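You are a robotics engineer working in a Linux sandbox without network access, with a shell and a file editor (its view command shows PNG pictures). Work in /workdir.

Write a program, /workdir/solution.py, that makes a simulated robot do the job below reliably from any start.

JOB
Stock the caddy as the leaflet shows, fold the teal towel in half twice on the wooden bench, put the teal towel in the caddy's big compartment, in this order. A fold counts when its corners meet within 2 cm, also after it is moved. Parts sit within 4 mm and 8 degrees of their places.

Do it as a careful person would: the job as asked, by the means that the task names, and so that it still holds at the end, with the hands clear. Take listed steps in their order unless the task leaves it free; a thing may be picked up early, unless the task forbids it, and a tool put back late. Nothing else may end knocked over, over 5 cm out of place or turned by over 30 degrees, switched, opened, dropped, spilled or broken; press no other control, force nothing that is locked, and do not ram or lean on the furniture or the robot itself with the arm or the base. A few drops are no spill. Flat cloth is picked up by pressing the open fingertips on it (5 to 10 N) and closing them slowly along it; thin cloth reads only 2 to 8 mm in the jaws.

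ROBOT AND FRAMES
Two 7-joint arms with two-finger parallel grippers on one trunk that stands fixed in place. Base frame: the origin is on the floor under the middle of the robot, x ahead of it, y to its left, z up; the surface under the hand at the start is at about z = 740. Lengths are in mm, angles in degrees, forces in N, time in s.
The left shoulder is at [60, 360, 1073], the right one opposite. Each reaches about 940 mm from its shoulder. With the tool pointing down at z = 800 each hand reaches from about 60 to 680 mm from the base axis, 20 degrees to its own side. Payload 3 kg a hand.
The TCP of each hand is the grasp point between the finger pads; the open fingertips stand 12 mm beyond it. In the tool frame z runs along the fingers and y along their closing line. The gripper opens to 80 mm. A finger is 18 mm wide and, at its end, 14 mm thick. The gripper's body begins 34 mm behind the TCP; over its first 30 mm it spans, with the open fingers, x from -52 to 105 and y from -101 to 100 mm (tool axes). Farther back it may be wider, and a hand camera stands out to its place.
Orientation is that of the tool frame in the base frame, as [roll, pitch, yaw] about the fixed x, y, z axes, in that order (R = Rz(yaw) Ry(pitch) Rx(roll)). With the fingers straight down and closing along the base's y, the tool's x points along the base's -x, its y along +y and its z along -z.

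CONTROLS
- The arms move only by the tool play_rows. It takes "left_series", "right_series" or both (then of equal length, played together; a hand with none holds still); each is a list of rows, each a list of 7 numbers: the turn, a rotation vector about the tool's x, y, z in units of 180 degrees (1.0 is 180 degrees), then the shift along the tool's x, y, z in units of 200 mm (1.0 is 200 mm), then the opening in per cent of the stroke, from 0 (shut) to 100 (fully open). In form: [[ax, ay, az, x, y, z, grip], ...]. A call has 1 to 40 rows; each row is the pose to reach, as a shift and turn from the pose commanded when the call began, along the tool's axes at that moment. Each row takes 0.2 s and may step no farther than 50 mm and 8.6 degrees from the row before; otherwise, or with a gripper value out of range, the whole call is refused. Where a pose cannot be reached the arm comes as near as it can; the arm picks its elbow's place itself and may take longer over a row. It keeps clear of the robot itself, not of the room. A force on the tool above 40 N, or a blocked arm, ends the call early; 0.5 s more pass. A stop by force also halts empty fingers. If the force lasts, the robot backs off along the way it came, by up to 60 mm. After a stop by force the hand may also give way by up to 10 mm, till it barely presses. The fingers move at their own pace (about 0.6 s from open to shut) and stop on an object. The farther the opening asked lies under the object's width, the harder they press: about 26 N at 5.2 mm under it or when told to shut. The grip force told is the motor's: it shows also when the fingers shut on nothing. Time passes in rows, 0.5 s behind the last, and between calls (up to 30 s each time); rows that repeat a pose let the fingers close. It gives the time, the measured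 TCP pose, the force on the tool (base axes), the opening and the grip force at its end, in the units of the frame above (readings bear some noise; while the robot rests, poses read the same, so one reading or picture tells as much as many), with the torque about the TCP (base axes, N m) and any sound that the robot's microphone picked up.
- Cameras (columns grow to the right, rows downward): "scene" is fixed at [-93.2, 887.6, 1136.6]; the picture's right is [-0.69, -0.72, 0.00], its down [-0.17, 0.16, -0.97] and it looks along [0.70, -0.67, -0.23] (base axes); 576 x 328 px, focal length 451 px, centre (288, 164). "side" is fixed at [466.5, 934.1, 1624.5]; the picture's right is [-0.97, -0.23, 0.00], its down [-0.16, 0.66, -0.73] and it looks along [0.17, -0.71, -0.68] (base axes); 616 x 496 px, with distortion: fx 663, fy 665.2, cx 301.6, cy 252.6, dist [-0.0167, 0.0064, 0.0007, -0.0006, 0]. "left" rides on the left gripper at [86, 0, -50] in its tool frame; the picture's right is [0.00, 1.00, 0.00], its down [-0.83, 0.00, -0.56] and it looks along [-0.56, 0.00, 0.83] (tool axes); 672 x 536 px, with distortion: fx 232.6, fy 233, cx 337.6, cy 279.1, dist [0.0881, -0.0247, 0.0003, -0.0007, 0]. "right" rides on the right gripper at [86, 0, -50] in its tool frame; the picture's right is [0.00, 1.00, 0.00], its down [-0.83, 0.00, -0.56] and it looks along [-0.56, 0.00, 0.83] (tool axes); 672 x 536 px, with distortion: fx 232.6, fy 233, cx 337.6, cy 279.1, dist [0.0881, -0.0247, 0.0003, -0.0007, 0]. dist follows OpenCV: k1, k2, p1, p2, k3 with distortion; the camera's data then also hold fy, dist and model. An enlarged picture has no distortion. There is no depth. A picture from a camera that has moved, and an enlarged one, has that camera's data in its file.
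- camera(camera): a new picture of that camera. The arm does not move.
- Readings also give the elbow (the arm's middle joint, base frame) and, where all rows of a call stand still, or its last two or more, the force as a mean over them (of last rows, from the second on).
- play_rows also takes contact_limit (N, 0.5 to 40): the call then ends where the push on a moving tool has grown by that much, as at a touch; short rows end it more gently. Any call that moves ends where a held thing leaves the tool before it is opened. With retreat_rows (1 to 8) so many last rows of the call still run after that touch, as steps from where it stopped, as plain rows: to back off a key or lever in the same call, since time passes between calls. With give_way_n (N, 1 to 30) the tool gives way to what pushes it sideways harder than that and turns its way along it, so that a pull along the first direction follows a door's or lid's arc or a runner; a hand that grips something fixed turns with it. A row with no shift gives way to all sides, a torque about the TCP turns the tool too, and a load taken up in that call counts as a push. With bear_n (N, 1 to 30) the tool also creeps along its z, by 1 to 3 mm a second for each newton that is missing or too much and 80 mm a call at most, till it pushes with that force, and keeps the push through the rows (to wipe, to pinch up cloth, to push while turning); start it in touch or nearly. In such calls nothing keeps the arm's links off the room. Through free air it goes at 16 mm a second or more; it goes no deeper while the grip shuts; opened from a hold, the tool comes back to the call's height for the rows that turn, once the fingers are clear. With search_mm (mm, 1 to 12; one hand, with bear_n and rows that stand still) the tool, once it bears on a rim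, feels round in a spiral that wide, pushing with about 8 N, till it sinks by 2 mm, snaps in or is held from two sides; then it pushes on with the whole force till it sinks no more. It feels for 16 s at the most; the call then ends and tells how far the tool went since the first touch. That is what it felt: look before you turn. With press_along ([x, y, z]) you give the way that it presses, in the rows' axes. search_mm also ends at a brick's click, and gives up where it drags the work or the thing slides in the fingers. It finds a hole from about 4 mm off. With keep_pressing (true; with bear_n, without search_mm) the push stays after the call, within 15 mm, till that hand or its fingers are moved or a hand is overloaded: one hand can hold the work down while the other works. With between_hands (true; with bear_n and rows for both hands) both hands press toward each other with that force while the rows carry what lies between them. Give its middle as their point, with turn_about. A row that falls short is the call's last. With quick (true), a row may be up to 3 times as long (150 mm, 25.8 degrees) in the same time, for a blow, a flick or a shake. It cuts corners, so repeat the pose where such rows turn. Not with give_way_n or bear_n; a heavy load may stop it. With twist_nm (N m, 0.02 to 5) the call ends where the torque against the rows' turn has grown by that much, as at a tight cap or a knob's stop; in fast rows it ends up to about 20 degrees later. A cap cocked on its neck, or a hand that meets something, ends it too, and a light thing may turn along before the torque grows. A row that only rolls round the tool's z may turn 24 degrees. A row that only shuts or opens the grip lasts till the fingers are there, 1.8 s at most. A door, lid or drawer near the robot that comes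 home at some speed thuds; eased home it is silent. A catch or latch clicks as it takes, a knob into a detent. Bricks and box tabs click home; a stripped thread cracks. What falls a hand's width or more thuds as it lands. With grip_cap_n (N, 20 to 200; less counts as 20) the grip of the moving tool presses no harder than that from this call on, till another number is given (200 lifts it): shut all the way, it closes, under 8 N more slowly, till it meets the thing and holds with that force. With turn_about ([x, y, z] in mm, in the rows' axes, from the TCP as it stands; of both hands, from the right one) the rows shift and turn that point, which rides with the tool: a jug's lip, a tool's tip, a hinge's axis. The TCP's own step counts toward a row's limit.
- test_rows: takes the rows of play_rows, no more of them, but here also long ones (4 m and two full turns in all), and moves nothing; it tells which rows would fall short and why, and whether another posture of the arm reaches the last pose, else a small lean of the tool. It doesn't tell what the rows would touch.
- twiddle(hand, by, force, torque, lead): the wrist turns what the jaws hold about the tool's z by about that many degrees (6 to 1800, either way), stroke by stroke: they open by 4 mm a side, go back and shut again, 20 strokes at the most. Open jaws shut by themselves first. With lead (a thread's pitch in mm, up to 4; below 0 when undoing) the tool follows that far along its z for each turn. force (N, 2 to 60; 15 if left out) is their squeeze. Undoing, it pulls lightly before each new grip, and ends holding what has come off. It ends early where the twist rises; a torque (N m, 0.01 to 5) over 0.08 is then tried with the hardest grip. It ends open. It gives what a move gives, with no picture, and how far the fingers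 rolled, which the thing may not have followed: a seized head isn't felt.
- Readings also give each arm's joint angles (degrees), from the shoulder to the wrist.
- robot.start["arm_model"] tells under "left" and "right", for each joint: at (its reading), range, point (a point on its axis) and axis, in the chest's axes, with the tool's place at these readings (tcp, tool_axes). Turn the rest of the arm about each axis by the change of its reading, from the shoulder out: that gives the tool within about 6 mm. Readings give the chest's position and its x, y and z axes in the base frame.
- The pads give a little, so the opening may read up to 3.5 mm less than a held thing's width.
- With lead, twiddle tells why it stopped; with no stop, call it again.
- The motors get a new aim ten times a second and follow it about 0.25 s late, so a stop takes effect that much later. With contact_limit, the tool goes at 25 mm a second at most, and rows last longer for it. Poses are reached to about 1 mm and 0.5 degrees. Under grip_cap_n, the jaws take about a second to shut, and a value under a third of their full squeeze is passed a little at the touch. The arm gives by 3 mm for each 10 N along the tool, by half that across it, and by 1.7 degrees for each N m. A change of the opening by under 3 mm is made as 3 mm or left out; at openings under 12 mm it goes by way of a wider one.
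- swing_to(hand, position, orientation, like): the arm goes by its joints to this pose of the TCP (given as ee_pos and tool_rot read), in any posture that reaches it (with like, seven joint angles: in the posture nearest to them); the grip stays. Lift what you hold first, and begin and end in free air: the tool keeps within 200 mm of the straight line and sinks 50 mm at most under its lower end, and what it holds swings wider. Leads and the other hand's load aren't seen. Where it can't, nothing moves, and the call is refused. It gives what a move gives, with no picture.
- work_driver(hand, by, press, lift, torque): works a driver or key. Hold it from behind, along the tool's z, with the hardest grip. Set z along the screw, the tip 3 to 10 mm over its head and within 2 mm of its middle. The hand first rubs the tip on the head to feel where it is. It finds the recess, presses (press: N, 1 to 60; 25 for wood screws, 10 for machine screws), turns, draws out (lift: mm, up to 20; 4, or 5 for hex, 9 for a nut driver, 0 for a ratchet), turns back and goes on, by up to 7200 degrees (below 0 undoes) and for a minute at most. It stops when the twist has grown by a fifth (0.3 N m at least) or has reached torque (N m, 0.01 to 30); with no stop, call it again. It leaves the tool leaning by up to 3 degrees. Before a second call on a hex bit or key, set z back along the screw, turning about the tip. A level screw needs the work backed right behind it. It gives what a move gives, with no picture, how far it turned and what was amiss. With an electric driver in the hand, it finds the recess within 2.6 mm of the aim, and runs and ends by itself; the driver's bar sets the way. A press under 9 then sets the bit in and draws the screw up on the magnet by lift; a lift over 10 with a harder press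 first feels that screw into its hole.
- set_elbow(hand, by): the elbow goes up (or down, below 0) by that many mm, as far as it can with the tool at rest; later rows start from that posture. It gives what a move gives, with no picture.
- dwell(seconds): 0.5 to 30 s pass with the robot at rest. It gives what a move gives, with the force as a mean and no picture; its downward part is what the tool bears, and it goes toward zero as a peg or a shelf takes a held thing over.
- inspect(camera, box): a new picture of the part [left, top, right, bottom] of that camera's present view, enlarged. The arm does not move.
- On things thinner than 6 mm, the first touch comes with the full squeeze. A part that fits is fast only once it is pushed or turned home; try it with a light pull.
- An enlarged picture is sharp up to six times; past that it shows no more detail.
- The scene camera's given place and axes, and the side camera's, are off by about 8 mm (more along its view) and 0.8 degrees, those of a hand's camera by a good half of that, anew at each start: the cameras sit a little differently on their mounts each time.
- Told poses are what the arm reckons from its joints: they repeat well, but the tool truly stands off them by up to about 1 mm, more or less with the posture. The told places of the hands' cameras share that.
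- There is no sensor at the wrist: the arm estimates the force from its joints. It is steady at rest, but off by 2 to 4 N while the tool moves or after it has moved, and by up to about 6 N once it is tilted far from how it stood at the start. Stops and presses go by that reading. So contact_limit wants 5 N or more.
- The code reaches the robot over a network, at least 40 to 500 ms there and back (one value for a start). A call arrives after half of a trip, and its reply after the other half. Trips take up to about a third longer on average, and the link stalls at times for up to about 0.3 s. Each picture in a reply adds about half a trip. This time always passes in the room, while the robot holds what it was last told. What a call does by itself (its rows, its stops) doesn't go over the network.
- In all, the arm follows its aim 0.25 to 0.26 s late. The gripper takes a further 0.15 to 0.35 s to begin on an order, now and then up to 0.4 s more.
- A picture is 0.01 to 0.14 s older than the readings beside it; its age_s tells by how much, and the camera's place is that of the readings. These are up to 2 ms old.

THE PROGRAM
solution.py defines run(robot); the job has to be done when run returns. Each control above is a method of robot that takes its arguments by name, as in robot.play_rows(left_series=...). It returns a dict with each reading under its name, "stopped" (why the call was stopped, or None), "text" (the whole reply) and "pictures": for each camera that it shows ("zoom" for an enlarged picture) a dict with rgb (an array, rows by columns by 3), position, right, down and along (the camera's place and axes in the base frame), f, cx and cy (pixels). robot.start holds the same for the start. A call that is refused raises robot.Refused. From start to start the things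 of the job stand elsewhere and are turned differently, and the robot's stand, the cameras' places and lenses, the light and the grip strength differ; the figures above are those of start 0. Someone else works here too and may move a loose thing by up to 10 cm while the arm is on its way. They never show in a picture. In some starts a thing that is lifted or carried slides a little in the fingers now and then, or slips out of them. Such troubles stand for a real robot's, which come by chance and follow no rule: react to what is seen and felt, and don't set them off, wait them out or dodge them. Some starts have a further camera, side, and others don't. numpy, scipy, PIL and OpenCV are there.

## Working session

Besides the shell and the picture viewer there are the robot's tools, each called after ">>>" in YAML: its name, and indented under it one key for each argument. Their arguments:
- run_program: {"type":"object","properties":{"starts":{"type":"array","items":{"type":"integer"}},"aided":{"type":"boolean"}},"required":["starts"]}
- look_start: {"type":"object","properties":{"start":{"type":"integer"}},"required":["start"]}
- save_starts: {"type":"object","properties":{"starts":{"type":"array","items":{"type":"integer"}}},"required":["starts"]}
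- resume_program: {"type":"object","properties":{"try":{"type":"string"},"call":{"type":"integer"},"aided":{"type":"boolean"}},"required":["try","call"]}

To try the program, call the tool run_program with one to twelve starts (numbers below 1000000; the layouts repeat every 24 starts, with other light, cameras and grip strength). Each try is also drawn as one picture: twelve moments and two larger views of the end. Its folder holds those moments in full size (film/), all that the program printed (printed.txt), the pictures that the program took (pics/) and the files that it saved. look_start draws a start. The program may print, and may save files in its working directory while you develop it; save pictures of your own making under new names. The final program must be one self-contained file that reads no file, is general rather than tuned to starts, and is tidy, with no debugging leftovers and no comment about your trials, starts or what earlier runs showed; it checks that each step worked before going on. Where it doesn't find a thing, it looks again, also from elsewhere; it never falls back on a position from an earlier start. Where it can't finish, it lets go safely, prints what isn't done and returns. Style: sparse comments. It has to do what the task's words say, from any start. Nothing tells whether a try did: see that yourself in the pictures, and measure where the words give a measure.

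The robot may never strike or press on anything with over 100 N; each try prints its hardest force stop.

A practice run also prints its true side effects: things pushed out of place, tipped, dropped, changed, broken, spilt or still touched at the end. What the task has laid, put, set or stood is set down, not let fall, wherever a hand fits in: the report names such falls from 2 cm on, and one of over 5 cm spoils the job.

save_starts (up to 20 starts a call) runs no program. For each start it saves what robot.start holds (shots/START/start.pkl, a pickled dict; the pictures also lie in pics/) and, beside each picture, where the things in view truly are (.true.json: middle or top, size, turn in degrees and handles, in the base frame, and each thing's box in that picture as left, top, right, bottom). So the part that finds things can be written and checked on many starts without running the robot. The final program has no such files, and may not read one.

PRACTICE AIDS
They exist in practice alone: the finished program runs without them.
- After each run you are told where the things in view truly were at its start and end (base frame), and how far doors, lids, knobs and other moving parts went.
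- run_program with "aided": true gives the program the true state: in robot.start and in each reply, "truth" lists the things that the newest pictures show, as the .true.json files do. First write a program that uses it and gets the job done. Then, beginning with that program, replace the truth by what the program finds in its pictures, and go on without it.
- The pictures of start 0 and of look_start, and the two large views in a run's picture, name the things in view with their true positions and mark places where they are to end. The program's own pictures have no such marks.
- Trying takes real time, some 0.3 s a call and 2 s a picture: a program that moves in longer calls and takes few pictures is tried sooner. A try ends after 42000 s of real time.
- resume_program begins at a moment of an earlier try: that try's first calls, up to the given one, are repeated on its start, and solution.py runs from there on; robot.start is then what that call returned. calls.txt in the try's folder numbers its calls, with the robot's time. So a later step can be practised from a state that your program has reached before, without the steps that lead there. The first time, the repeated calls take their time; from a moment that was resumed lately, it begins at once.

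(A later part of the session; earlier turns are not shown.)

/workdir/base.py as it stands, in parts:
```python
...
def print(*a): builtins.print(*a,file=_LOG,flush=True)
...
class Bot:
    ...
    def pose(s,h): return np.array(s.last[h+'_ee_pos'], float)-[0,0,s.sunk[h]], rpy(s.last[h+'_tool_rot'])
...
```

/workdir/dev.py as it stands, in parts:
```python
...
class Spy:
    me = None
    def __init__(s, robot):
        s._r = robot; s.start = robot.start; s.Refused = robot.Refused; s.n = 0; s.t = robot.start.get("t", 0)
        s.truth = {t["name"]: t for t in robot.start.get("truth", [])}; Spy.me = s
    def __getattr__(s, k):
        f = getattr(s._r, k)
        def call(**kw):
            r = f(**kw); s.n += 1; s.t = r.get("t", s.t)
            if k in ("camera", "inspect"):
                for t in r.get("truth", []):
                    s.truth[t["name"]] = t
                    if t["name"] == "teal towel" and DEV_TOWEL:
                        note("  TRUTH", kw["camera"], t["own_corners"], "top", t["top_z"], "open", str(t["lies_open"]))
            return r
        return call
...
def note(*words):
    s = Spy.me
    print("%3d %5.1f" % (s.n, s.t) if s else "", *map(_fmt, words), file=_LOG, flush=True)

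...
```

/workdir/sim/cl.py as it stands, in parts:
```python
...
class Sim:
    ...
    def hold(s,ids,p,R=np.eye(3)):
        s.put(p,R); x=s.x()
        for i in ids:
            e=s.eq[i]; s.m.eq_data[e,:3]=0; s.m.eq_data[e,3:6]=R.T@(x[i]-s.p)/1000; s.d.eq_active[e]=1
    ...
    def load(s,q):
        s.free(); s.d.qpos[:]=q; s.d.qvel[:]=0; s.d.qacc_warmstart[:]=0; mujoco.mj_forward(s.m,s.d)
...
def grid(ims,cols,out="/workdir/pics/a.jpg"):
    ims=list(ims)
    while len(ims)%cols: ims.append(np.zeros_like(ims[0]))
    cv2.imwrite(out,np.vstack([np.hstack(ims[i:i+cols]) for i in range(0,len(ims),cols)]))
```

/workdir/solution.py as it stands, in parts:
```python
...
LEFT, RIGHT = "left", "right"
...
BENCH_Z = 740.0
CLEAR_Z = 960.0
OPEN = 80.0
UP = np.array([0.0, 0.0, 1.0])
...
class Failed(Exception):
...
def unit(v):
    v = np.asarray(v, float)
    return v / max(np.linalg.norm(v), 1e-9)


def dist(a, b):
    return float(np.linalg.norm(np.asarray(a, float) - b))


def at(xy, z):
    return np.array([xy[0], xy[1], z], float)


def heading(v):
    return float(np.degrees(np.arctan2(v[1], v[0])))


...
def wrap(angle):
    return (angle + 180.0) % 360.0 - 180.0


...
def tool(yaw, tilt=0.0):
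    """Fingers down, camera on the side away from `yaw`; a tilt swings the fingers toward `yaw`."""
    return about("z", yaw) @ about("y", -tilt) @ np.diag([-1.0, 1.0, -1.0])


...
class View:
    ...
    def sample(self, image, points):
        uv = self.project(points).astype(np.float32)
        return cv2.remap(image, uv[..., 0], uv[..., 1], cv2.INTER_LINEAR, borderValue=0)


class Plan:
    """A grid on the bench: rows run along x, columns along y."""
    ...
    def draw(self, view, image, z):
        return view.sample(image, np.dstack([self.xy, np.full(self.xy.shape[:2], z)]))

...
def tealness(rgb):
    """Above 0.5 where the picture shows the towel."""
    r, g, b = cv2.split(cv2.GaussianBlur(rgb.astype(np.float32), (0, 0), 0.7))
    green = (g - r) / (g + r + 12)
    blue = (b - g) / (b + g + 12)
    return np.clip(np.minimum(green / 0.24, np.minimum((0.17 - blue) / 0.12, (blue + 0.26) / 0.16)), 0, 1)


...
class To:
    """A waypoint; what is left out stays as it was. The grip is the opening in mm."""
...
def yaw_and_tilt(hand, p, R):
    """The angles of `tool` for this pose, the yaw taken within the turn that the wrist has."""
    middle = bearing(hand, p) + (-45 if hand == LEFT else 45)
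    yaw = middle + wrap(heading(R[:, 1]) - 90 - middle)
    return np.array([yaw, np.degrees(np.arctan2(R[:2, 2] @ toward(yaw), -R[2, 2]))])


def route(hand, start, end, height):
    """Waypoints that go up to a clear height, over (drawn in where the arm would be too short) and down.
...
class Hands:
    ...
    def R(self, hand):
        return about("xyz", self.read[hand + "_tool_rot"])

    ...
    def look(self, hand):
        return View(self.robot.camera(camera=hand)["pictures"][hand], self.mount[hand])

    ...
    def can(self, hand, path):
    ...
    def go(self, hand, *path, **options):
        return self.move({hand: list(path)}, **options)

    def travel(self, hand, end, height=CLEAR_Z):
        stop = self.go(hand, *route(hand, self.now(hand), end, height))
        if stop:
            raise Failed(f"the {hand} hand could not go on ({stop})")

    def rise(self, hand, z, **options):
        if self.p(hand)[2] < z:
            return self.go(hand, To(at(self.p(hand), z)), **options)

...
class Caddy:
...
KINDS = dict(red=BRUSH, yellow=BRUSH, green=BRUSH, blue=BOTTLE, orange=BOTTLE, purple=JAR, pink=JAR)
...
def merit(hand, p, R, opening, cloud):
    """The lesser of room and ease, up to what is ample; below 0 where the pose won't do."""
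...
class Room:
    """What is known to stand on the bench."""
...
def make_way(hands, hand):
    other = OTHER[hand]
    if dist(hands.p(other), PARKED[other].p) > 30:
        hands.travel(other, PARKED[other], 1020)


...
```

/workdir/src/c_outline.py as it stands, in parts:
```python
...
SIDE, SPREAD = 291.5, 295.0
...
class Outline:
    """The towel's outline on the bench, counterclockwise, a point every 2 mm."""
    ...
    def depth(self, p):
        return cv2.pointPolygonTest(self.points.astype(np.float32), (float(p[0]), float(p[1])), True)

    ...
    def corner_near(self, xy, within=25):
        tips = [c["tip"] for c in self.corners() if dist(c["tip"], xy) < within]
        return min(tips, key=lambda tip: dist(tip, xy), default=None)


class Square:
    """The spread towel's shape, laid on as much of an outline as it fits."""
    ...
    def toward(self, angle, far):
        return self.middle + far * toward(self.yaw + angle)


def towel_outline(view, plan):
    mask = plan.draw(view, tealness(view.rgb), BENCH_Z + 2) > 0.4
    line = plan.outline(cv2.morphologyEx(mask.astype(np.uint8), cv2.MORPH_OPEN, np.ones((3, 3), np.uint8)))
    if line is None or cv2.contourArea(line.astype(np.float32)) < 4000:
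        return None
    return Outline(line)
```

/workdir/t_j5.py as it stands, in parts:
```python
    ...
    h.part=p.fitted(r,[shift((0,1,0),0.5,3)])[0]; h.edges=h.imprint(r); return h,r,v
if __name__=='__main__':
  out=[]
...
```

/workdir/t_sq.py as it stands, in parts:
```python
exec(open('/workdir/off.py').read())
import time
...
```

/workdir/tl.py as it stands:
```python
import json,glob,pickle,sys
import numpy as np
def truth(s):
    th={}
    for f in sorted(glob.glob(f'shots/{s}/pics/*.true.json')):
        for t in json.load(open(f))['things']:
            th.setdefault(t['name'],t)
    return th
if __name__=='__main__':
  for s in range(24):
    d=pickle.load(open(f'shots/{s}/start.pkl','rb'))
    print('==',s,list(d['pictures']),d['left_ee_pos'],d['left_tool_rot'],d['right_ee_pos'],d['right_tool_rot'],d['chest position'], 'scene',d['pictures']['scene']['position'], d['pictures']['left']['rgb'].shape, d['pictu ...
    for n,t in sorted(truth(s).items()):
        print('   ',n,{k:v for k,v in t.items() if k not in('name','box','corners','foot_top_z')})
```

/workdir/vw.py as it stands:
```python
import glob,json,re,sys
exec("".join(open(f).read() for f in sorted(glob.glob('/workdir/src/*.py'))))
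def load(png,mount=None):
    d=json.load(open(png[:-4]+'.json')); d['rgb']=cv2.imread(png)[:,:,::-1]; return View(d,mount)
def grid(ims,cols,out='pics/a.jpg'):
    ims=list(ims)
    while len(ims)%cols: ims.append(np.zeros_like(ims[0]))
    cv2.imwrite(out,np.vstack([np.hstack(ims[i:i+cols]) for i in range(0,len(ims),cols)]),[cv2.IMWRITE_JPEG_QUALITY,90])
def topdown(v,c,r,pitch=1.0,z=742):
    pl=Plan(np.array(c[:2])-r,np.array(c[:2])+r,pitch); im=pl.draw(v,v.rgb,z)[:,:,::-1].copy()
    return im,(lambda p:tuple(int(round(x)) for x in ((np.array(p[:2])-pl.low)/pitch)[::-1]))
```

View /workdir/pics/a.jpg

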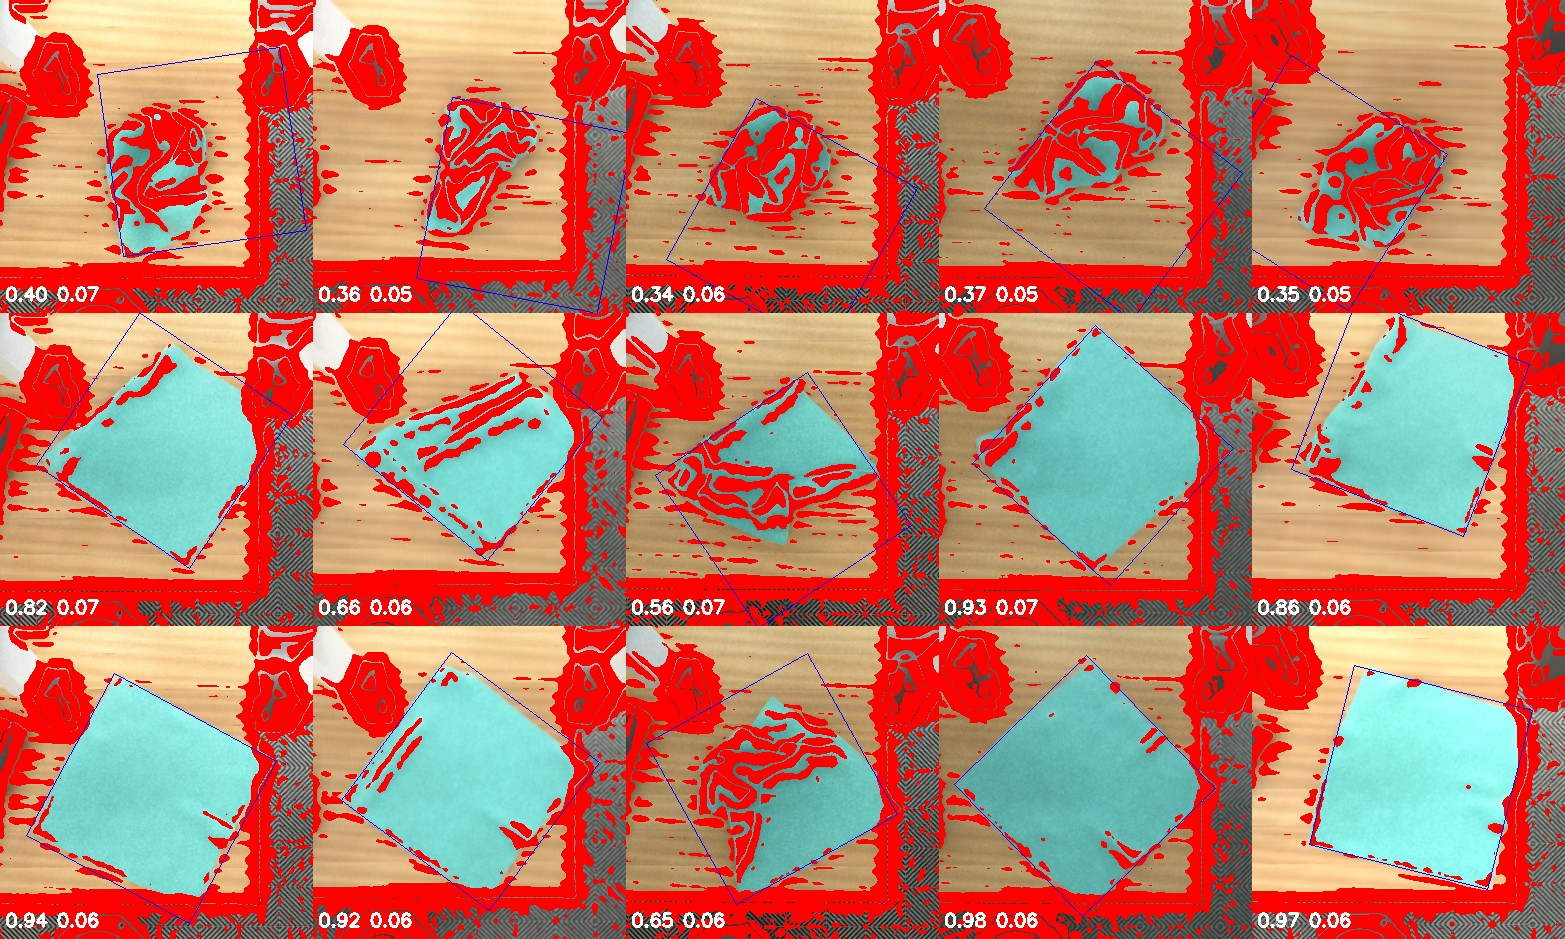

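```bash
cd /workdir && python3 - <<'E'
p='src/c_outline.py'; s=open(p).read()
a=s.index('def towel_outline')
s=s[:a]+'''def towel_outline(view, plan):
    mask = plan.draw(view, tealness(view.rgb), BENCH_Z + 2) > 0.4
    line = plan.outline(cv2.morphologyEx(mask.astype(np.uint8), cv2.MORPH_OPEN, np.ones((3, 3), np.uint8)))
    if line is None or cv2.contourArea(line.astype(np.float32)) < 4000:
        return None
    outline = Outline(line)
    inner = ndimage.binary_erosion(ndimage.binary_closing(mask, iterations=4), iterations=7).astype(np.float32)
    light = np.log(plan.draw(view, view.rgb[..., :2].sum(2, np.float32), BENCH_Z + 2) + 10) * inner
    fine, broad = (cv2.GaussianBlur(light, (0, 0), r) / (cv2.GaussianBlur(inner, (0, 0), r) + 1e-6) for r in (3, 11))
    outline.creases = plan.xy[::10, ::10][((np.abs(fine - broad) > 0.04) & (inner > 0))[::10, ::10]]
    return outline
'''
open(p,'w').write(s)
E
cat > src/g_towel.py <<'E'


# ---------------------------------------------------------------- spreading the towel

FINGERTIP = 12.0
OVERHANG = 24.0
FRONT, SIDEWAYS = 180.0, -90.0


def survey(hands, room):
    """The towel's outline, from above."""
    plan = Plan(room.corner - 80, room.corner + (560, 600))
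    for offset, tilt in (((180, 180), -10), ((150, 330), 0), ((230, 100), 10)):
        hands.travel(RIGHT, To(at(room.corner + offset, 1026), tool(0, tilt), OPEN), 860)
        towel = towel_outline(hands.look(RIGHT), plan)
        if towel is not None:
            return towel
    raise Failed("the towel is not to be seen")


def lane(room):
    """The y of the spread towel's middle: clear of the bench's right edge and, as far as may be, of the caddy."""
    walls = np.vstack(room.caddy.walls())
    limit = walls[walls[:, 0] < room.corner[0] + 200, 1].min(initial=np.inf)
    return float(np.clip(limit - SIDE / 2 - 45, room.corner[1] + 150, room.corner[1] + 180))


def on_cloth(view, pose, opening):
    """Whether there is towel all round both fingertips."""
    teal = tealness(view.rgb)
    tip, ahead, aside = pose.p + FINGERTIP * pose.R[:, 2], unit(pose.R[:, 0] * (1, 1, 0)), pose.R[:, 1]
    spots = [[at(tip + side * across * aside + along * ahead, BENCH_Z + 3)
              for across, along in ((opening / 2 - 10, 0), (opening / 2 - 10, 12), (opening / 2, 20), (opening / 2 + 8, 20))]
             for side in (1, -1)]
    return (view.sample(teal, np.array(spots)) > 0.3).mean(1).min() > 0.7


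def drag(hands, room, track, opening=76.0):
    """Presses both fingertips on the towel and slides them along a track of (xy, heading across the tips)."""
    def poses(flip, tilt):
        turns = [tool(angle + flip, tilt) for _, angle in track]
        return [To(at(xy, BENCH_Z + 2 + abs(tilt) / 7) - FINGERTIP * R[:, 2], R) for (xy, _), R in zip(track, turns)]

    def worth(flip, tilt):
        yaws = [yaw_and_tilt(RIGHT, w.p, w.R)[0] for w in poses(flip, tilt)]
        if np.abs(np.diff(yaws) - np.diff([angle for _, angle in track])).max() > 90:
            return -99
        return min(10, *[merit(RIGHT, w.p, w.R, opening, cloud) for w in poses(flip, tilt)]) - abs(tilt) / 8 - abs(yaws[0]) / 90

    cloud = room.cloud()
    ways = sorted([(worth(flip, tilt), flip, tilt) for flip in (0, 180) for tilt in (0, 12, -12, 24, -24)], reverse=True)
    for score, flip, tilt in ways[:4]:
        first, *rest = poses(flip, tilt)
        above = To(first.p + 90 * UP, first.R, opening)
        if score > -4 and hands.can(RIGHT, route(RIGHT, hands.now(RIGHT), above, CLEAR_Z) + [first] + rest):
            break
    else:
        note("NO DRAG", ways[:3])
        return False
    hands.travel(RIGHT, above)
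    hands.go(RIGHT, To(first.p + 6 * UP), step=22)
    press = dict(bear_n=7, press_along=[float(v) for v in -first.R[2]])
    hands.go(RIGHT, To(), To(), To(), **press)
    now = hands.now(RIGHT)
    pressed = on_cloth(hands.look(RIGHT), now, opening)
    note("drag", score, yaw_and_tilt(RIGHT, first.p, first.R), [np.r_[xy - room.corner, a] for xy, a in track], "z", now.p[2], pressed)
    if pressed:
        hands.go(RIGHT, *[To(at(w.p, now.p[2]), w.R) for w in rest], step=18, turn=6, **press)
    hands.rise(RIGHT, 830)
    return pressed


def comb(hands, room, spot, trail, edge, back):
    """Slides the towel by a spot till what lies toward `trail` hangs over an edge of the bench, and draws it back."""
    out = trail + wrap(edge - trail)
    across = 0 if edge == SIDEWAYS else 1
    middle = np.array([min(room.corner[0] + 205, 750), lane(room)])

    def inside(far):
        return np.where(np.arange(2) == across, middle, room.corner + far), out

    turned = np.clip((spot - room.corner)[1 - across] - 40, 60, 175)
    return drag(hands, room, [(spot, trail), inside(turned), inside(29), inside(29), inside(back)], 66 if back > 300 else 76)


def firm(towel, room, spot, trail, opening=76):
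    tips = [spot + side * (opening / 2 + 5) * toward(trail + 90) for side in (1, -1)]
    return all(towel.depth(tip) > 9 and (tip > room.corner + 12).all() for tip in tips)


def creased(towel, spot, within):
    return int((np.linalg.norm(towel.creases - spot, axis=1) < within).sum())


def comb_from_corner(hands, room, towel, attempt):
    holds = [(c["tip"] + inset * c["inward"], heading(c["inward"]))
             for c in towel.corners() if c["score"] > 0 for inset in (58, 70)]
    holds = [hold for hold in holds if firm(towel, room, *hold, 60)]
    if not holds or attempt > 2:
        ways = [SIDEWAYS + turn for turn in (0, -30, 30, -60, -90)]
        holds = [(towel.middle - far * toward(way), way) for way in ways for far in range(0, 150, 10)]
        holds = sorted([hold for hold in holds if firm(towel, room, *hold, 66)], key=lambda hold: creased(towel, hold[0], 55))
    return bool(holds) and comb(hands, room, *holds[0], SIDEWAYS, 305)


def comb_flaws(hands, room, towel, square):
    flaws = np.vstack([square.bare, square.bare, towel.creases])
    way = heading(flaws.mean(0) - square.middle)
    holds = [(square.middle - far * toward(way + turn) + aside * toward(way + turn + 90), way + turn, far)
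             for far in (20, 40, 60) for turn in (0, -20, 20) for aside in (0, -25, 25)]
    holds = [hold for hold in holds if firm(towel, room, *hold[:2])] or [(towel.middle, way, 0)]
    spot, trail, far = min(holds, key=lambda h: creased(towel, h[0], 55) + dist(h[0], square.middle - 45 * toward(way)) / 8)
    edge = min((SIDEWAYS, FRONT), key=lambda e: abs(wrap(e - trail)))
    return comb(hands, room, spot, trail, edge, 185 + far)


def comb_square(hands, room, towel, square):
    """Combs the towel from a far edge, so that it ends square to the bench with its near edge standing over."""
    sides = [side for side in (0, 90, -90) if firm(towel, room, square.toward(side, SIDE / 2 - 45), square.yaw + side)]
    if not sides:
        return comb_flaws(hands, room, towel, square)
    side = min(sides, key=lambda s: abs(square.yaw + s) + 2 * creased(towel, square.toward(s, SIDE / 2 - 45), 120))
    return comb(hands, room, square.toward(side, SIDE / 2 - 45), square.yaw + side + 180, FRONT, SIDE - 45 - OVERHANG)


def near_corners(towel, square):
    """The spread towel's near corners, by hand, if both lie clean and the edge between them is whole."""
    corners = {LEFT: towel.corner_near(square.toward(135, SPREAD / 2 ** 0.5)),
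               RIGHT: towel.corner_near(square.toward(-135, SPREAD / 2 ** 0.5))}
    if any(c is None for c in corners.values()) or dist(*corners.values()) < SIDE - 14:
        return None
    return corners


def spread(hands, room):
    """Lays the towel flat with its near edge a little over the bench's; returns its near corners."""
    crumpled = 0
    for _ in range(14):
        towel = survey(hands, room)
        square = Square(towel, room.corner)
        corners = near_corners(towel, square)
        note("towel", square.middle - room.corner, square.yaw, "filled", square.filled * 100, "creases", len(towel.creases),
             corners and [c - room.corner for c in corners.values()])
        if square.filled < 0.5:
            comb_from_corner(hands, room, towel, crumpled)
            crumpled += 1
        elif square.filled < 0.9 or len(towel.creases) > 60:
            comb_flaws(hands, room, towel, square)
        elif corners is None or abs(square.yaw) > 8 or abs(square.middle[1] - lane(room)) > 30:
            comb_square(hands, room, towel, square)
        else:
            over = room.corner[0] - np.array([corners[LEFT][0], corners[RIGHT][0]])
            if np.abs(over - OVERHANG + 3).max() < 8:
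                return corners
            if abs(over.mean() - OVERHANG) > 50:
                comb_square(hands, room, towel, square)
                continue
            spot = square.toward(180 if over.mean() < OVERHANG else 0, 30)
            turn = np.degrees((over[1] - over[0]) / SIDE)
            drag(hands, room, [(spot, 0), (spot + (over.mean() - OVERHANG + 3, 0), turn)])
    raise Failed("the towel does not lie flat")
E
cat > mounts.py <<'E'
import glob,re
from tl import truth
M={}
for f in sorted(glob.glob('runs/*/log.txt')):
    s=int(f.split('start')[1].split('/')[0]); ms=[l.split() for l in open(f) if ' mount [' in l and float(l.split()[-1])<60]
    if s<24 and len(ms)>=2 and int(f[5:8])>=44:
        T=truth(s); M[round(T['grey caddy']['yaw'])*1000+round(T['grey caddy']['centre'][0])]=(s,eval(ms[0][3]),eval(ms[1][3]))
print('MOUNTS =',M)
E
cat > tprobe.py <<'E'
def setup(robot):
    robot = Spy(robot); h = Hands(robot)
    if "grey caddy" not in robot.truth or "wooden bench" not in robot.truth: robot.camera(camera="scene")
    t = robot.truth["grey caddy"]; b = robot.truth["wooden bench"]["top"]
    room = Room(np.array([b[0] - 410., b[1] - 620.]), Caddy(t["centre"], t["yaw"])); room.stocked = list(KINDS)
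    k = min(MOUNTS, key=lambda k: abs(k - round(t["yaw"]) * 1000 - t["centre"][0]))
    if abs(k - round(t["yaw"]) * 1000 - t["centre"][0]) < 60:
        h.mount = {RIGHT: np.array(MOUNTS[k][1], float), LEFT: np.array(MOUNTS[k][2], float)}
    else: note("NO MOUNTS")
    Spy.origin = np.r_[room.corner, 0]
    return h, room
def true_corners(h):
    return np.array(h.robot.truth["teal towel"]["own_corners"])
def gaps(h):
    cs = true_corners(h)
    note("GAPS", sorted(round(dist(cs[i], cs[j])) for i in range(4) for j in range(i)))
E
cat > q17.py <<'E'
def run(robot):
    h, room = setup(robot)
    try:
        make_way(h, RIGHT)
        spread(h, room)
    except Failed as e:
        note("FAILED", e); print("FAILED", e)
E
sed -i 's/kw\["camera"\], t\["own_corners"\]/kw["camera"], np.array(t["own_corners"]) - Spy.origin/; s/^    me = None/    me = None; origin = np.zeros(3)/' dev.py
cat > tb.sh <<'E'
#!/bin/bash
# towel probe build: src + dev + mounts + tprobe + probe
(cat src/*.py dev.py; python3 mounts.py; cat tprobe.py $1) > solution.py; python3 -m py_compile solution.py
E
chmod +x tb.sh; ./tb.sh q17.py; python3 mounts.py | cut -c1-400
```

```text
MOUNTS = {-122220: (1, [0.4, -0.1, -4.8, 0.2, 0.2, 0.1], [-2.6, 4.8, -4.3, 0.1, -0.2, 0.3]), -12280: (10, [8.7, -1.8, 5.6, 0.4, -0.7, 0.4], [-2, 0.3, 0.4, 0.1, -0.3, -0.4]), -168269: (19, [3, 3.8, 0.9, -0.4, 0.1, -0.3], [-2, -2, 6.7, 0, 0.4, -0.4]), 105744: (3, [-3.1, 1.9, 3.3, 0, -0.4, 0.5], [-2.3, -2.2, -0.8, -0.5, 0.1, 0.4]), -161265: (5, [1.5, 1.2, -8.8, 0.6, -0.1, 0.7], [3.5, -1, 13.6, 0, -0.
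```

>>> run_program:
  starts: [1,3,9,12,15,17]
  aided: true

```text
start 1: the program ran to its end; ended at 103 s after 50 calls; force stops 0; side effects: none; picture: runs/047_start1/film.png
truly, at the start (base frame, mm): grey caddy middle [780.0, 45.0, 762.0], turned -123.0 degrees; green brush middle [702.0, 375.0, 758.0], turned -90.0 degrees; red brush middle [702.0, 335.0, 758.0], turned -90.0 degrees; yellow brush middle [702.0, 295.0, 758.0], turned -90.0 degrees; orange bottle middle [876.0, 518.0, 801.0], turned 46.0 degrees; blue bottle middle [908.0, 301.0, 805.0], turned -90.0 degrees; purple jar middle [834.0, 299.0, 768.0], turned -90.0 degrees; pink jar middle [834.0, 371.0, 768.0], turned -90.0 degrees; teal towel middle [733.0, -300.0, 762.0], its own corners [[749.0, -280.0, 741.0], [816.0, -365.0, 744.0], [764.0, -330.0, 788.0], [599.0, -251.0, 741.0]], 29% lying open; wooden bench top [980.0, 100.0, 740.0], turned -90.0 degrees; caddy's big compartment top [776.0, 89.0, 744.0], turned -123.0 degrees
truly, at the end (base frame, mm): grey caddy middle [780.0, 45.0, 762.0], turned -123.0 degrees; green brush middle [702.0, 375.0, 758.0], turned -90.0 degrees; red brush middle [702.0, 335.0, 758.0], turned -90.0 degrees; yellow brush middle [702.0, 295.0, 758.0], turned -90.0 degrees; orange bottle middle [876.0, 518.0, 801.0], turned 46.0 degrees; blue bottle middle [908.0, 301.0, 805.0], turned -90.0 degrees; purple jar middle [834.0, 299.0, 768.0], turned -90.0 degrees; pink jar middle [834.0, 371.0, 768.0], turned -90.0 degrees; teal towel middle [688.0, -341.0, 740.0], its own corners [[833.0, -487.0, 741.0], [549.0, -483.0, 720.0], [548.0, -197.0, 717.0], [830.0, -194.0, 741.0]], 98% lying open; wooden bench top [980.0, 100.0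, 740.0], turned -90.0 degrees; caddy's big compartment top [776.0, 89.0, 744.0], turned -123.0 degrees

start 3: the program ran to its end; ended at 187 s after 117 calls; force stops 0; side effects: none; picture: runs/047_start3/film.png
truly, at the start (base frame, mm): grey caddy middle [744.0, 43.0, 762.0], turned 105.0 degrees; green brush middle [652.0, 375.0, 758.0], turned -90.0 degrees; red brush middle [652.0, 335.0, 758.0], turned -90.0 degrees; yellow brush middle [652.0, 295.0, 758.0], turned -90.0 degrees; orange bottle middle [860.0, 420.0, 801.0], turned -21.0 degrees; blue bottle middle [846.0, 293.0, 805.0], turned 167.0 degrees; purple jar middle [784.0, 299.0, 768.0], turned -90.0 degrees; pink jar middle [784.0, 371.0, 768.0], turned -90.0 degrees; teal towel middle [671.0, -364.0, 758.0], its own corners [[691.0, -338.0, 741.0], [737.0, -435.0, 741.0], [688.0, -403.0, 791.0], [577.0, -264.0, 741.0]], 29% lying open; wooden bench top [930.0, 100.0, 740.0], turned -90.0 degrees; caddy's big compartment top [780.0, 16.0, 744.0], turned 105.0 degrees; white drying tray middle [730.0, 334.0, 749.0], turned -90.0 degrees
truly, at the end (base frame, mm): grey caddy middle [744.0, 43.0, 762.0], turned 105.0 degrees; green brush middle [652.0, 375.0, 758.0], turned -90.0 degrees; red brush middle [652.0, 335.0, 758.0], turned -90.0 degrees; yellow brush middle [652.0, 295.0, 758.0], turned -90.0 degrees; orange bottle middle [860.0, 420.0, 801.0], turned -21.0 degrees; blue bottle middle [846.0, 293.0, 805.0], turned 167.0 degrees; purple jar middle [784.0, 299.0, 768.0], turned -90.0 degrees; pink jar middle [784.0, 371.0, 768.0], turned -90.0 degrees; teal towel middle [738.0, -338.0, 749.0], its own corners [[578.0, -244.0, 741.0], [854.0, -231.0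, 741.0], [815.0, -347.0, 769.0], [738.0, -449.0, 741.0]], 52% lying open; wooden bench top [930.0, 100.0, 740.0], turned -90.0 degrees; caddy's big compartment top [780.0, 16.0, 744.0], turned 105.0 degrees
FAILED the towel does not lie flat

start 9: the program ran to its end; ended at 206 s after 128 calls; force stops 0; side effects: none; picture: runs/047_start9/film.png
truly, at the start (base frame, mm): grey caddy middle [795.0, 101.0, 762.0], turned -110.0 degrees; green brush middle [702.0, 425.0, 758.0], turned -90.0 degrees; red brush middle [702.0, 385.0, 758.0], turned -90.0 degrees; yellow brush middle [702.0, 345.0, 758.0], turned -90.0 degrees; orange bottle middle [916.0, 526.0, 801.0], turned 66.0 degrees; blue bottle middle [908.0, 351.0, 805.0], turned -90.0 degrees; purple jar middle [834.0, 349.0, 768.0], turned -90.0 degrees; pink jar middle [834.0, 421.0, 768.0], turned -90.0 degrees; teal towel middle [753.0, -281.0, 761.0], its own corners [[775.0, -280.0, 741.0], [816.0, -344.0, 756.0], [765.0, -334.0, 781.0], [689.0, -170.0, 741.0]], 28% lying open; wooden bench top [980.0, 150.0, 740.0], turned -90.0 degrees; caddy's big compartment top [780.0, 144.0, 744.0], turned -110.0 degrees; white drying tray middle [780.0, 385.0, 749.0], turned -90.0 degrees
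truly, at the end (base frame, mm): grey caddy middle [795.0, 101.0, 762.0], turned -110.0 degrees; green brush middle [702.0, 425.0, 758.0], turned -90.0 degrees; red brush middle [702.0, 385.0, 758.0], turned -90.0 degrees; yellow brush middle [702.0, 345.0, 758.0], turned -90.0 degrees; orange bottle middle [916.0, 526.0, 801.0], turned 66.0 degrees; blue bottle middle [908.0, 351.0, 805.0], turned -90.0 degrees; purple jar middle [834.0, 349.0, 768.0], turned -90.0 degrees; pink jar middle [834.0, 421.0, 768.0], turned -90.0 degrees; teal towel middle [688.0, -290.0, 740.0], its own corners [[543.0, -435.0, 723.0], [550.0, -146.0, 716.0], [832.0, -142.0, 741.0], [833.0, -439.0, 741.0]], 97% lying open; caddy's big compartment top [780.0, 144.0, 744.0], turned -110.0 degrees
FAILED the towel does not lie flat

start 12: the program ran to its end; ended at 178 s after 103 calls; force stops 0; side effects: none; picture: runs/047_start12/film.png
truly, at the start (base frame, mm): grey caddy middle [728.0, 109.0, 762.0], turned -178.0 degrees; green brush middle [652.0, 425.0, 758.0], turned -90.0 degrees; red brush middle [652.0, 385.0, 758.0], turned -90.0 degrees; yellow brush middle [652.0, 345.0, 758.0], turned -90.0 degrees; orange bottle middle [881.0, 508.0, 801.0], turned 46.0 degrees; blue bottle middle [858.0, 351.0, 805.0], turned -90.0 degrees; purple jar middle [784.0, 349.0, 768.0], turned -90.0 degrees; pink jar middle [784.0, 421.0, 768.0], turned -90.0 degrees; teal towel middle [719.0, -330.0, 763.0], its own corners [[733.0, -319.0, 741.0], [799.0, -386.0, 741.0], [743.0, -368.0, 787.0], [608.0, -233.0, 741.0]], 31% lying open; wooden bench top [930.0, 150.0, 740.0], turned -90.0 degrees; caddy's big compartment top [762.0, 138.0, 744.0], turned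 -178.0 degrees; white drying tray middle [730.0, 385.0, 749.0], turned -90.0 degrees
truly, at the end (base frame, mm): grey caddy middle [728.0, 109.0, 762.0], turned -178.0 degrees; green brush middle [652.0, 425.0, 758.0], turned -90.0 degrees; red brush middle [652.0, 385.0, 758.0], turned -90.0 degrees; yellow brush middle [652.0, 345.0, 758.0], turned -90.0 degrees; orange bottle middle [881.0, 508.0, 801.0], turned 46.0 degrees; blue bottle middle [858.0, 351.0, 805.0], turned -90.0 degrees; purple jar middle [784.0, 349.0, 768.0], turned -90.0 degrees; pink jar middle [784.0, 421.0, 768.0], turned -90.0 degrees; teal towel middle [639.0, -291.0, 740.0], its own corners [[497.0, -146.0, 720.0], [782.0, -143.0, 741.0], [787.0, -438.0, 741.0], [498.0, -434.0, 723.0]], 97% lying open; wooden bench top [930.0, 150.0, 740.0], turned -90.0 degrees; caddy's big compartment top [762.0, 138.0, 744.0], turned -178.0 degrees

start 15: the program ran to its end; ended at 271 s after 127 calls; force stops 0; side effects: none; picture: runs/047_start15/film.png
truly, at the start (base frame, mm): grey caddy middle [738.0, -65.0, 762.0], turned 142.0 degrees; green brush middle [652.0, 275.0, 758.0], turned -90.0 degrees; red brush middle [652.0, 235.0, 758.0], turned -90.0 degrees; yellow brush middle [652.0, 195.0, 758.0], turned -90.0 degrees; orange bottle middle [932.0, 357.0, 801.0], turned -46.0 degrees; blue bottle middle [858.0, 201.0, 805.0], turned -90.0 degrees; purple jar middle [784.0, 199.0, 768.0], turned -90.0 degrees; pink jar middle [784.0, 271.0, 768.0], turned -90.0 degrees; teal towel middle [680.0, -484.0, 761.0], its own corners [[697.0, -478.0, 742.0], [758.0, -555.0, 741.0], [713.0, -519.0, 796.0], [566.0, -396.0, 741.0]], 30% lying open; wooden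 bench top [930.0, 0.0, 740.0], turned -90.0 degrees; caddy's big compartment top [782.0, -65.0, 744.0], turned 142.0 degrees
truly, at the end (base frame, mm): grey caddy middle [738.0, -65.0, 762.0], turned 142.0 degrees; green brush middle [652.0, 275.0, 758.0], turned -90.0 degrees; red brush middle [652.0, 235.0, 758.0], turned -90.0 degrees; yellow brush middle [652.0, 195.0, 758.0], turned -90.0 degrees; orange bottle middle [932.0, 357.0, 801.0], turned -46.0 degrees; blue bottle middle [858.0, 201.0, 805.0], turned -90.0 degrees; purple jar middle [784.0, 199.0, 768.0], turned -90.0 degrees; pink jar middle [784.0, 271.0, 768.0], turned -90.0 degrees; teal towel middle [749.0, -393.0, 747.0], its own corners [[889.0, -508.0, 741.0], [688.0, -490.0, 741.0], [560.0, -399.0, 741.0], [806.0, -249.0, 741.0]], 58% lying open; wooden bench top [930.0, 0.0, 740.0], turned -90.0 degrees; caddy's big compartment top [782.0, -65.0, 744.0], turned 142.0 degrees
FAILED the towel does not lie flat

start 17: the program ran to its end; ended at 109 s after 58 calls; force stops 0; side effects: none; picture: runs/047_start17/film.png
truly, at the start (base frame, mm): grey caddy middle [741.0, -44.0, 762.0], turned -121.0 degrees; green brush middle [652.0, 275.0, 758.0], turned -90.0 degrees; red brush middle [652.0, 235.0, 758.0], turned -90.0 degrees; yellow brush middle [652.0, 195.0, 758.0], turned -90.0 degrees; orange bottle middle [864.0, 347.0, 801.0], turned -133.0 degrees; blue bottle middle [858.0, 201.0, 805.0], turned -90.0 degrees; purple jar middle [784.0, 199.0, 768.0], turned -90.0 degrees; pink jar middle [784.0, 271.0, 768.0], turned -90.0 degrees; teal towel middle [769.0, -411.0, 761.0], its own corners [[787.0, -421.0, 741.0], [771.0, -494.0, 742.0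], [802.0, -441.0, 789.0], [709.0, -292.0, 741.0]], 26% lying open; wooden bench top [930.0, 0.0, 740.0], turned -90.0 degrees; caddy's big compartment top [736.0, 1.0, 744.0], turned -121.0 degrees; white drying tray middle [730.0, 235.0, 749.0], turned -90.0 degrees
truly, at the end (base frame, mm): grey caddy middle [741.0, -44.0, 762.0], turned -121.0 degrees; green brush middle [652.0, 275.0, 758.0], turned -90.0 degrees; red brush middle [652.0, 235.0, 758.0], turned -90.0 degrees; yellow brush middle [652.0, 195.0, 758.0], turned -90.0 degrees; orange bottle middle [864.0, 347.0, 801.0], turned -133.0 degrees; blue bottle middle [858.0, 201.0, 805.0], turned -90.0 degrees; purple jar middle [784.0, 199.0, 768.0], turned -90.0 degrees; pink jar middle [784.0, 271.0, 768.0], turned -90.0 degrees; teal towel middle [638.0, -440.0, 739.0], its own corners [[495.0, -296.0, 716.0], [779.0, -290.0, 741.0], [786.0, -585.0, 741.0], [496.0, -582.0, 725.0]], 98% lying open; wooden bench top [930.0, 0.0, 740.0], turned -90.0 degrees; caddy's big compartment top [736.0, 1.0, 744.0], turned -121.0 degrees
```

```bash
cd /workdir; for s in 1 3 15 9; do echo "== $s"; grep -v "TRUTH\|test" runs/047_start$s/log.txt | cut -c11-135 | head -15; done; cat > sv.py <<'E'
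exec(open('/workdir/off.py').read())
def surveys(run,n=8,size=250,skip=0):
    s=int(run.split('start')[1])%24; T=truth(s); b=T['wooden bench']['top']; c0=np.array([b[0]-410,b[1]-620]); row=[]
    for f in sorted(glob.glob(f'runs/{run}/pics/*_right.png'))[1:]:
        v=load(f)
        if v.eye[2]>1050 and v.axes[2,2]<-0.8 and abs(v.eye[1]-c0[1]-180)<15:
            im,px=topdown(v,c0+[180,170],240,480/size); im=im[::-1,::-1].copy(); cv2.putText(im,run.split('start')[1]+':'+f.split('/')[-1][:3],(3,size-5),0,0.45,(255,255,255),1); row.append(im[:size,:size])
    row=row[skip:skip+n]
    return row+[np.zeros((size,size,3),np.uint8)]*(n-len(row))
if __name__=='__main__':
    n=int(sys.argv[2]); grid([im for s in sys.argv[3:] for im in surveys(f'{sys.argv[1]}_start{s}',n,min(260,1560//n))],n)
E
python3 sv.py 047 7 1 3 9 12 15 17
```

```text
== 1
towel [114,128] 6.7 filled 36.1 creases 145 None
drag 10.0 [0,0] [[236,219,-180],[180,175,-90],[180,29,-90],[180,29,-90],[180,305,-90]] z 761.8 True
towel [212,193] -26.1 filled 48.9 creases 111 None
drag 9.2 [-69,0] [[184,86,111],[180,60,270],[180,29,270],[180,29,270],[180,305,270]] z 752.1 True
towel [106,204] 11.1 filled 76.2 creases 83 None
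drag 9.0 [-88.5,0] [[133,145,92],[93,180,180],[29,180,180],[29,180,180],[245,180,180]] z 751.3 True
towel [177,162] 4.5 filled 89.2 creases 46 [[18,297],[49,13]]
drag 9.4 [-56.6,0] [[155,195,-57],[180,155,-90],[180,29,-90],[180,29,-90],[180,225,-90]] z 751.3 True
towel [186,180] -28.0 filled 98.4 creases 5 [[121,381],[1,112]]
drag 8.2 [-28,12] [[275,133,152],[175,180,180],[29,180,180],[29,180,180],[222,180,180]] z 753.0 True
towel [118,177] 0.4 filled 98.9 creases 0 [[-15,325],[-16,35]]
== 3
towel [68.3,93.1] -17.3 filled 52.0 creases 137 None
drag 9.7 [24.1,0] [[144,155,24],[205,115,-90],[205,29,-90],[205,29,-90],[205,185,-90]] z 753.8 True
towel [288,147] -38.3 filled 39.0 creases 161 None
drag 9.1 [-78.1,0] [[214,77,102],[205,60,270],[205,29,270],[205,29,270],[205,305,270]] z 752.7 True
towel [154,247] -32.4 filled 52.1 creases 162 None
drag 9.2 [-69.8,0] [[137,220,110],[97,180,180],[29,180,180],[29,180,180],[205,180,180]] z 752.8 True
towel [167,163] -9.7 filled 51.2 creases 165 None
drag 9.3 [60.8,0] [[155,193,-119],[205,153,-90],[205,29,-90],[205,29,-90],[205,205,-90]] z 752.3 False
towel [167,163] -9.8 filled 51.3 creases 160 None
drag 9.3 [59.1,0] [[156,193,-121],[205,153,-90],[205,29,-90],[205,29,-90],[205,205,-90]] z 752.7 False
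towel [167,163] -9.8 filled 51.5 creases 169 None
drag 9.3 [59.4,0] [[156,193,-121],[205,153,-90],[205,29,-90],[205,29,-90],[205,205,-90]] z 754.0 False
towel [167,163] -9.8 filled 51.9 creases 163 None
drag 9.3 [60.6,0] [[155,193,-119],[205,153,-90],[205,29,-90],[205,29,-90],[205,205,-90]] z 752.5 False
towel [167,163] -9.8 filled 51.5 creases 150 None
== 15
towel [153,55] -16.1 filled 45.9 creases 141 None
drag 10.0 [-0,0] [[225,136,-180],[205,96,-90],[205,29,-90],[205,29,-90],[205,305,-90]] z 758.0 True
towel [223,163] 42.0 filled 66.3 creases 123 None
drag 10.0 [4,0] [[165,134,4],[205,94,-90],[205,29,-90],[205,29,-90],[205,245,-90]] z 754.4 True
towel [235,172] 34.6 filled 80.1 creases 74 None
drag 9.4 [-54.2,0] [[211,205,-54],[205,165,-90],[205,29,-90],[205,29,-90],[205,225,-90]] z 753.0 True
towel [221,182] 19.5 filled 75.6 creases 77 None
drag 9.1 [-79.4,0] [[193,197,-79],[205,157,-90],[205,29,-90],[205,29,-90],[205,205,-90]] z 753.0 True
towel [228,159] 16.1 filled 65.5 creases 144 None
drag 9.2 [-74.7,0] [[198,172,-75],[205,132,-90],[205,29,-90],[205,29,-90],[205,205,-90]] z 751.8 True
towel [225,165] 5.6 filled 59.1 creases 159 None
drag 9.0 [88.2,0] [[200,186,-92],[205,146,-90],[205,29,-90],[205,29,-90],[205,205,-90]] z 751.3 True
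towel [230,174] -3.3 filled 60.2 creases 126 None
drag 9.1 [84.1,0] [[207,197,-96],[205,157,-90],[205,29,-90],[205,29,-90],[205,205,-90]] z 751.2 True
towel [225,169] 4.4 filled 58.0 creases 152 None
== 9
towel [91,156] -29.2 filled 35.7 creases 131 None
drag 9.3 [-61.2,0] [[150,238,-61],[180,175,-90],[180,29,-90],[180,29,-90],[180,305,-90]] z 753.7 True
towel [152,189] -43.0 filled 57.5 creases 135 None
drag 9.7 [27.6,0] [[216,195,-152],[175,180,-180],[29,180,-180],[29,180,-180],[245,180,-180]] z 751.5 True
towel [180,203] 16.2 filled 79.3 creases 89 None
drag 9.8 [-22.4,0] [[236,180,158],[175,180,180],[29,180,180],[29,180,180],[245,180,180]] z 751.6 True
towel [226,212] 39.6 filled 83.8 creases 56 [[18,223],[202,6]]
drag 9.6 [34.5,0] [[193,189,35],[180,149,-90],[180,29,-90],[180,29,-90],[180,225,-90]] z 751.6 True
towel [182,183] 9.6 filled 98.1 creases 7 [[12,302],[63,13]]
drag 8.4 [9.6,12] [[282,199,190],[175,180,180],[29,180,180],[29,180,180],[222,180,180]] z 752.7 True
towel [112,179] 0.3 filled 97.5 creases 0 None
drag 10.0 [0.3,0] [[212,179,180],[172,180,180],[29,180,180],[29,180,180],[222,180,180]] z 751.4 True
towel [120,182] -0.5 filled 98.4 creases 0 [[-11,331],[-24,45]]
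drag 10.0 [-0,0] [[90,182,0],[87,182,3]] z 751.3 True
towel [117,184] -0.1 filled 100.0 creases 17 [[-8,331],[-24,41]]
```

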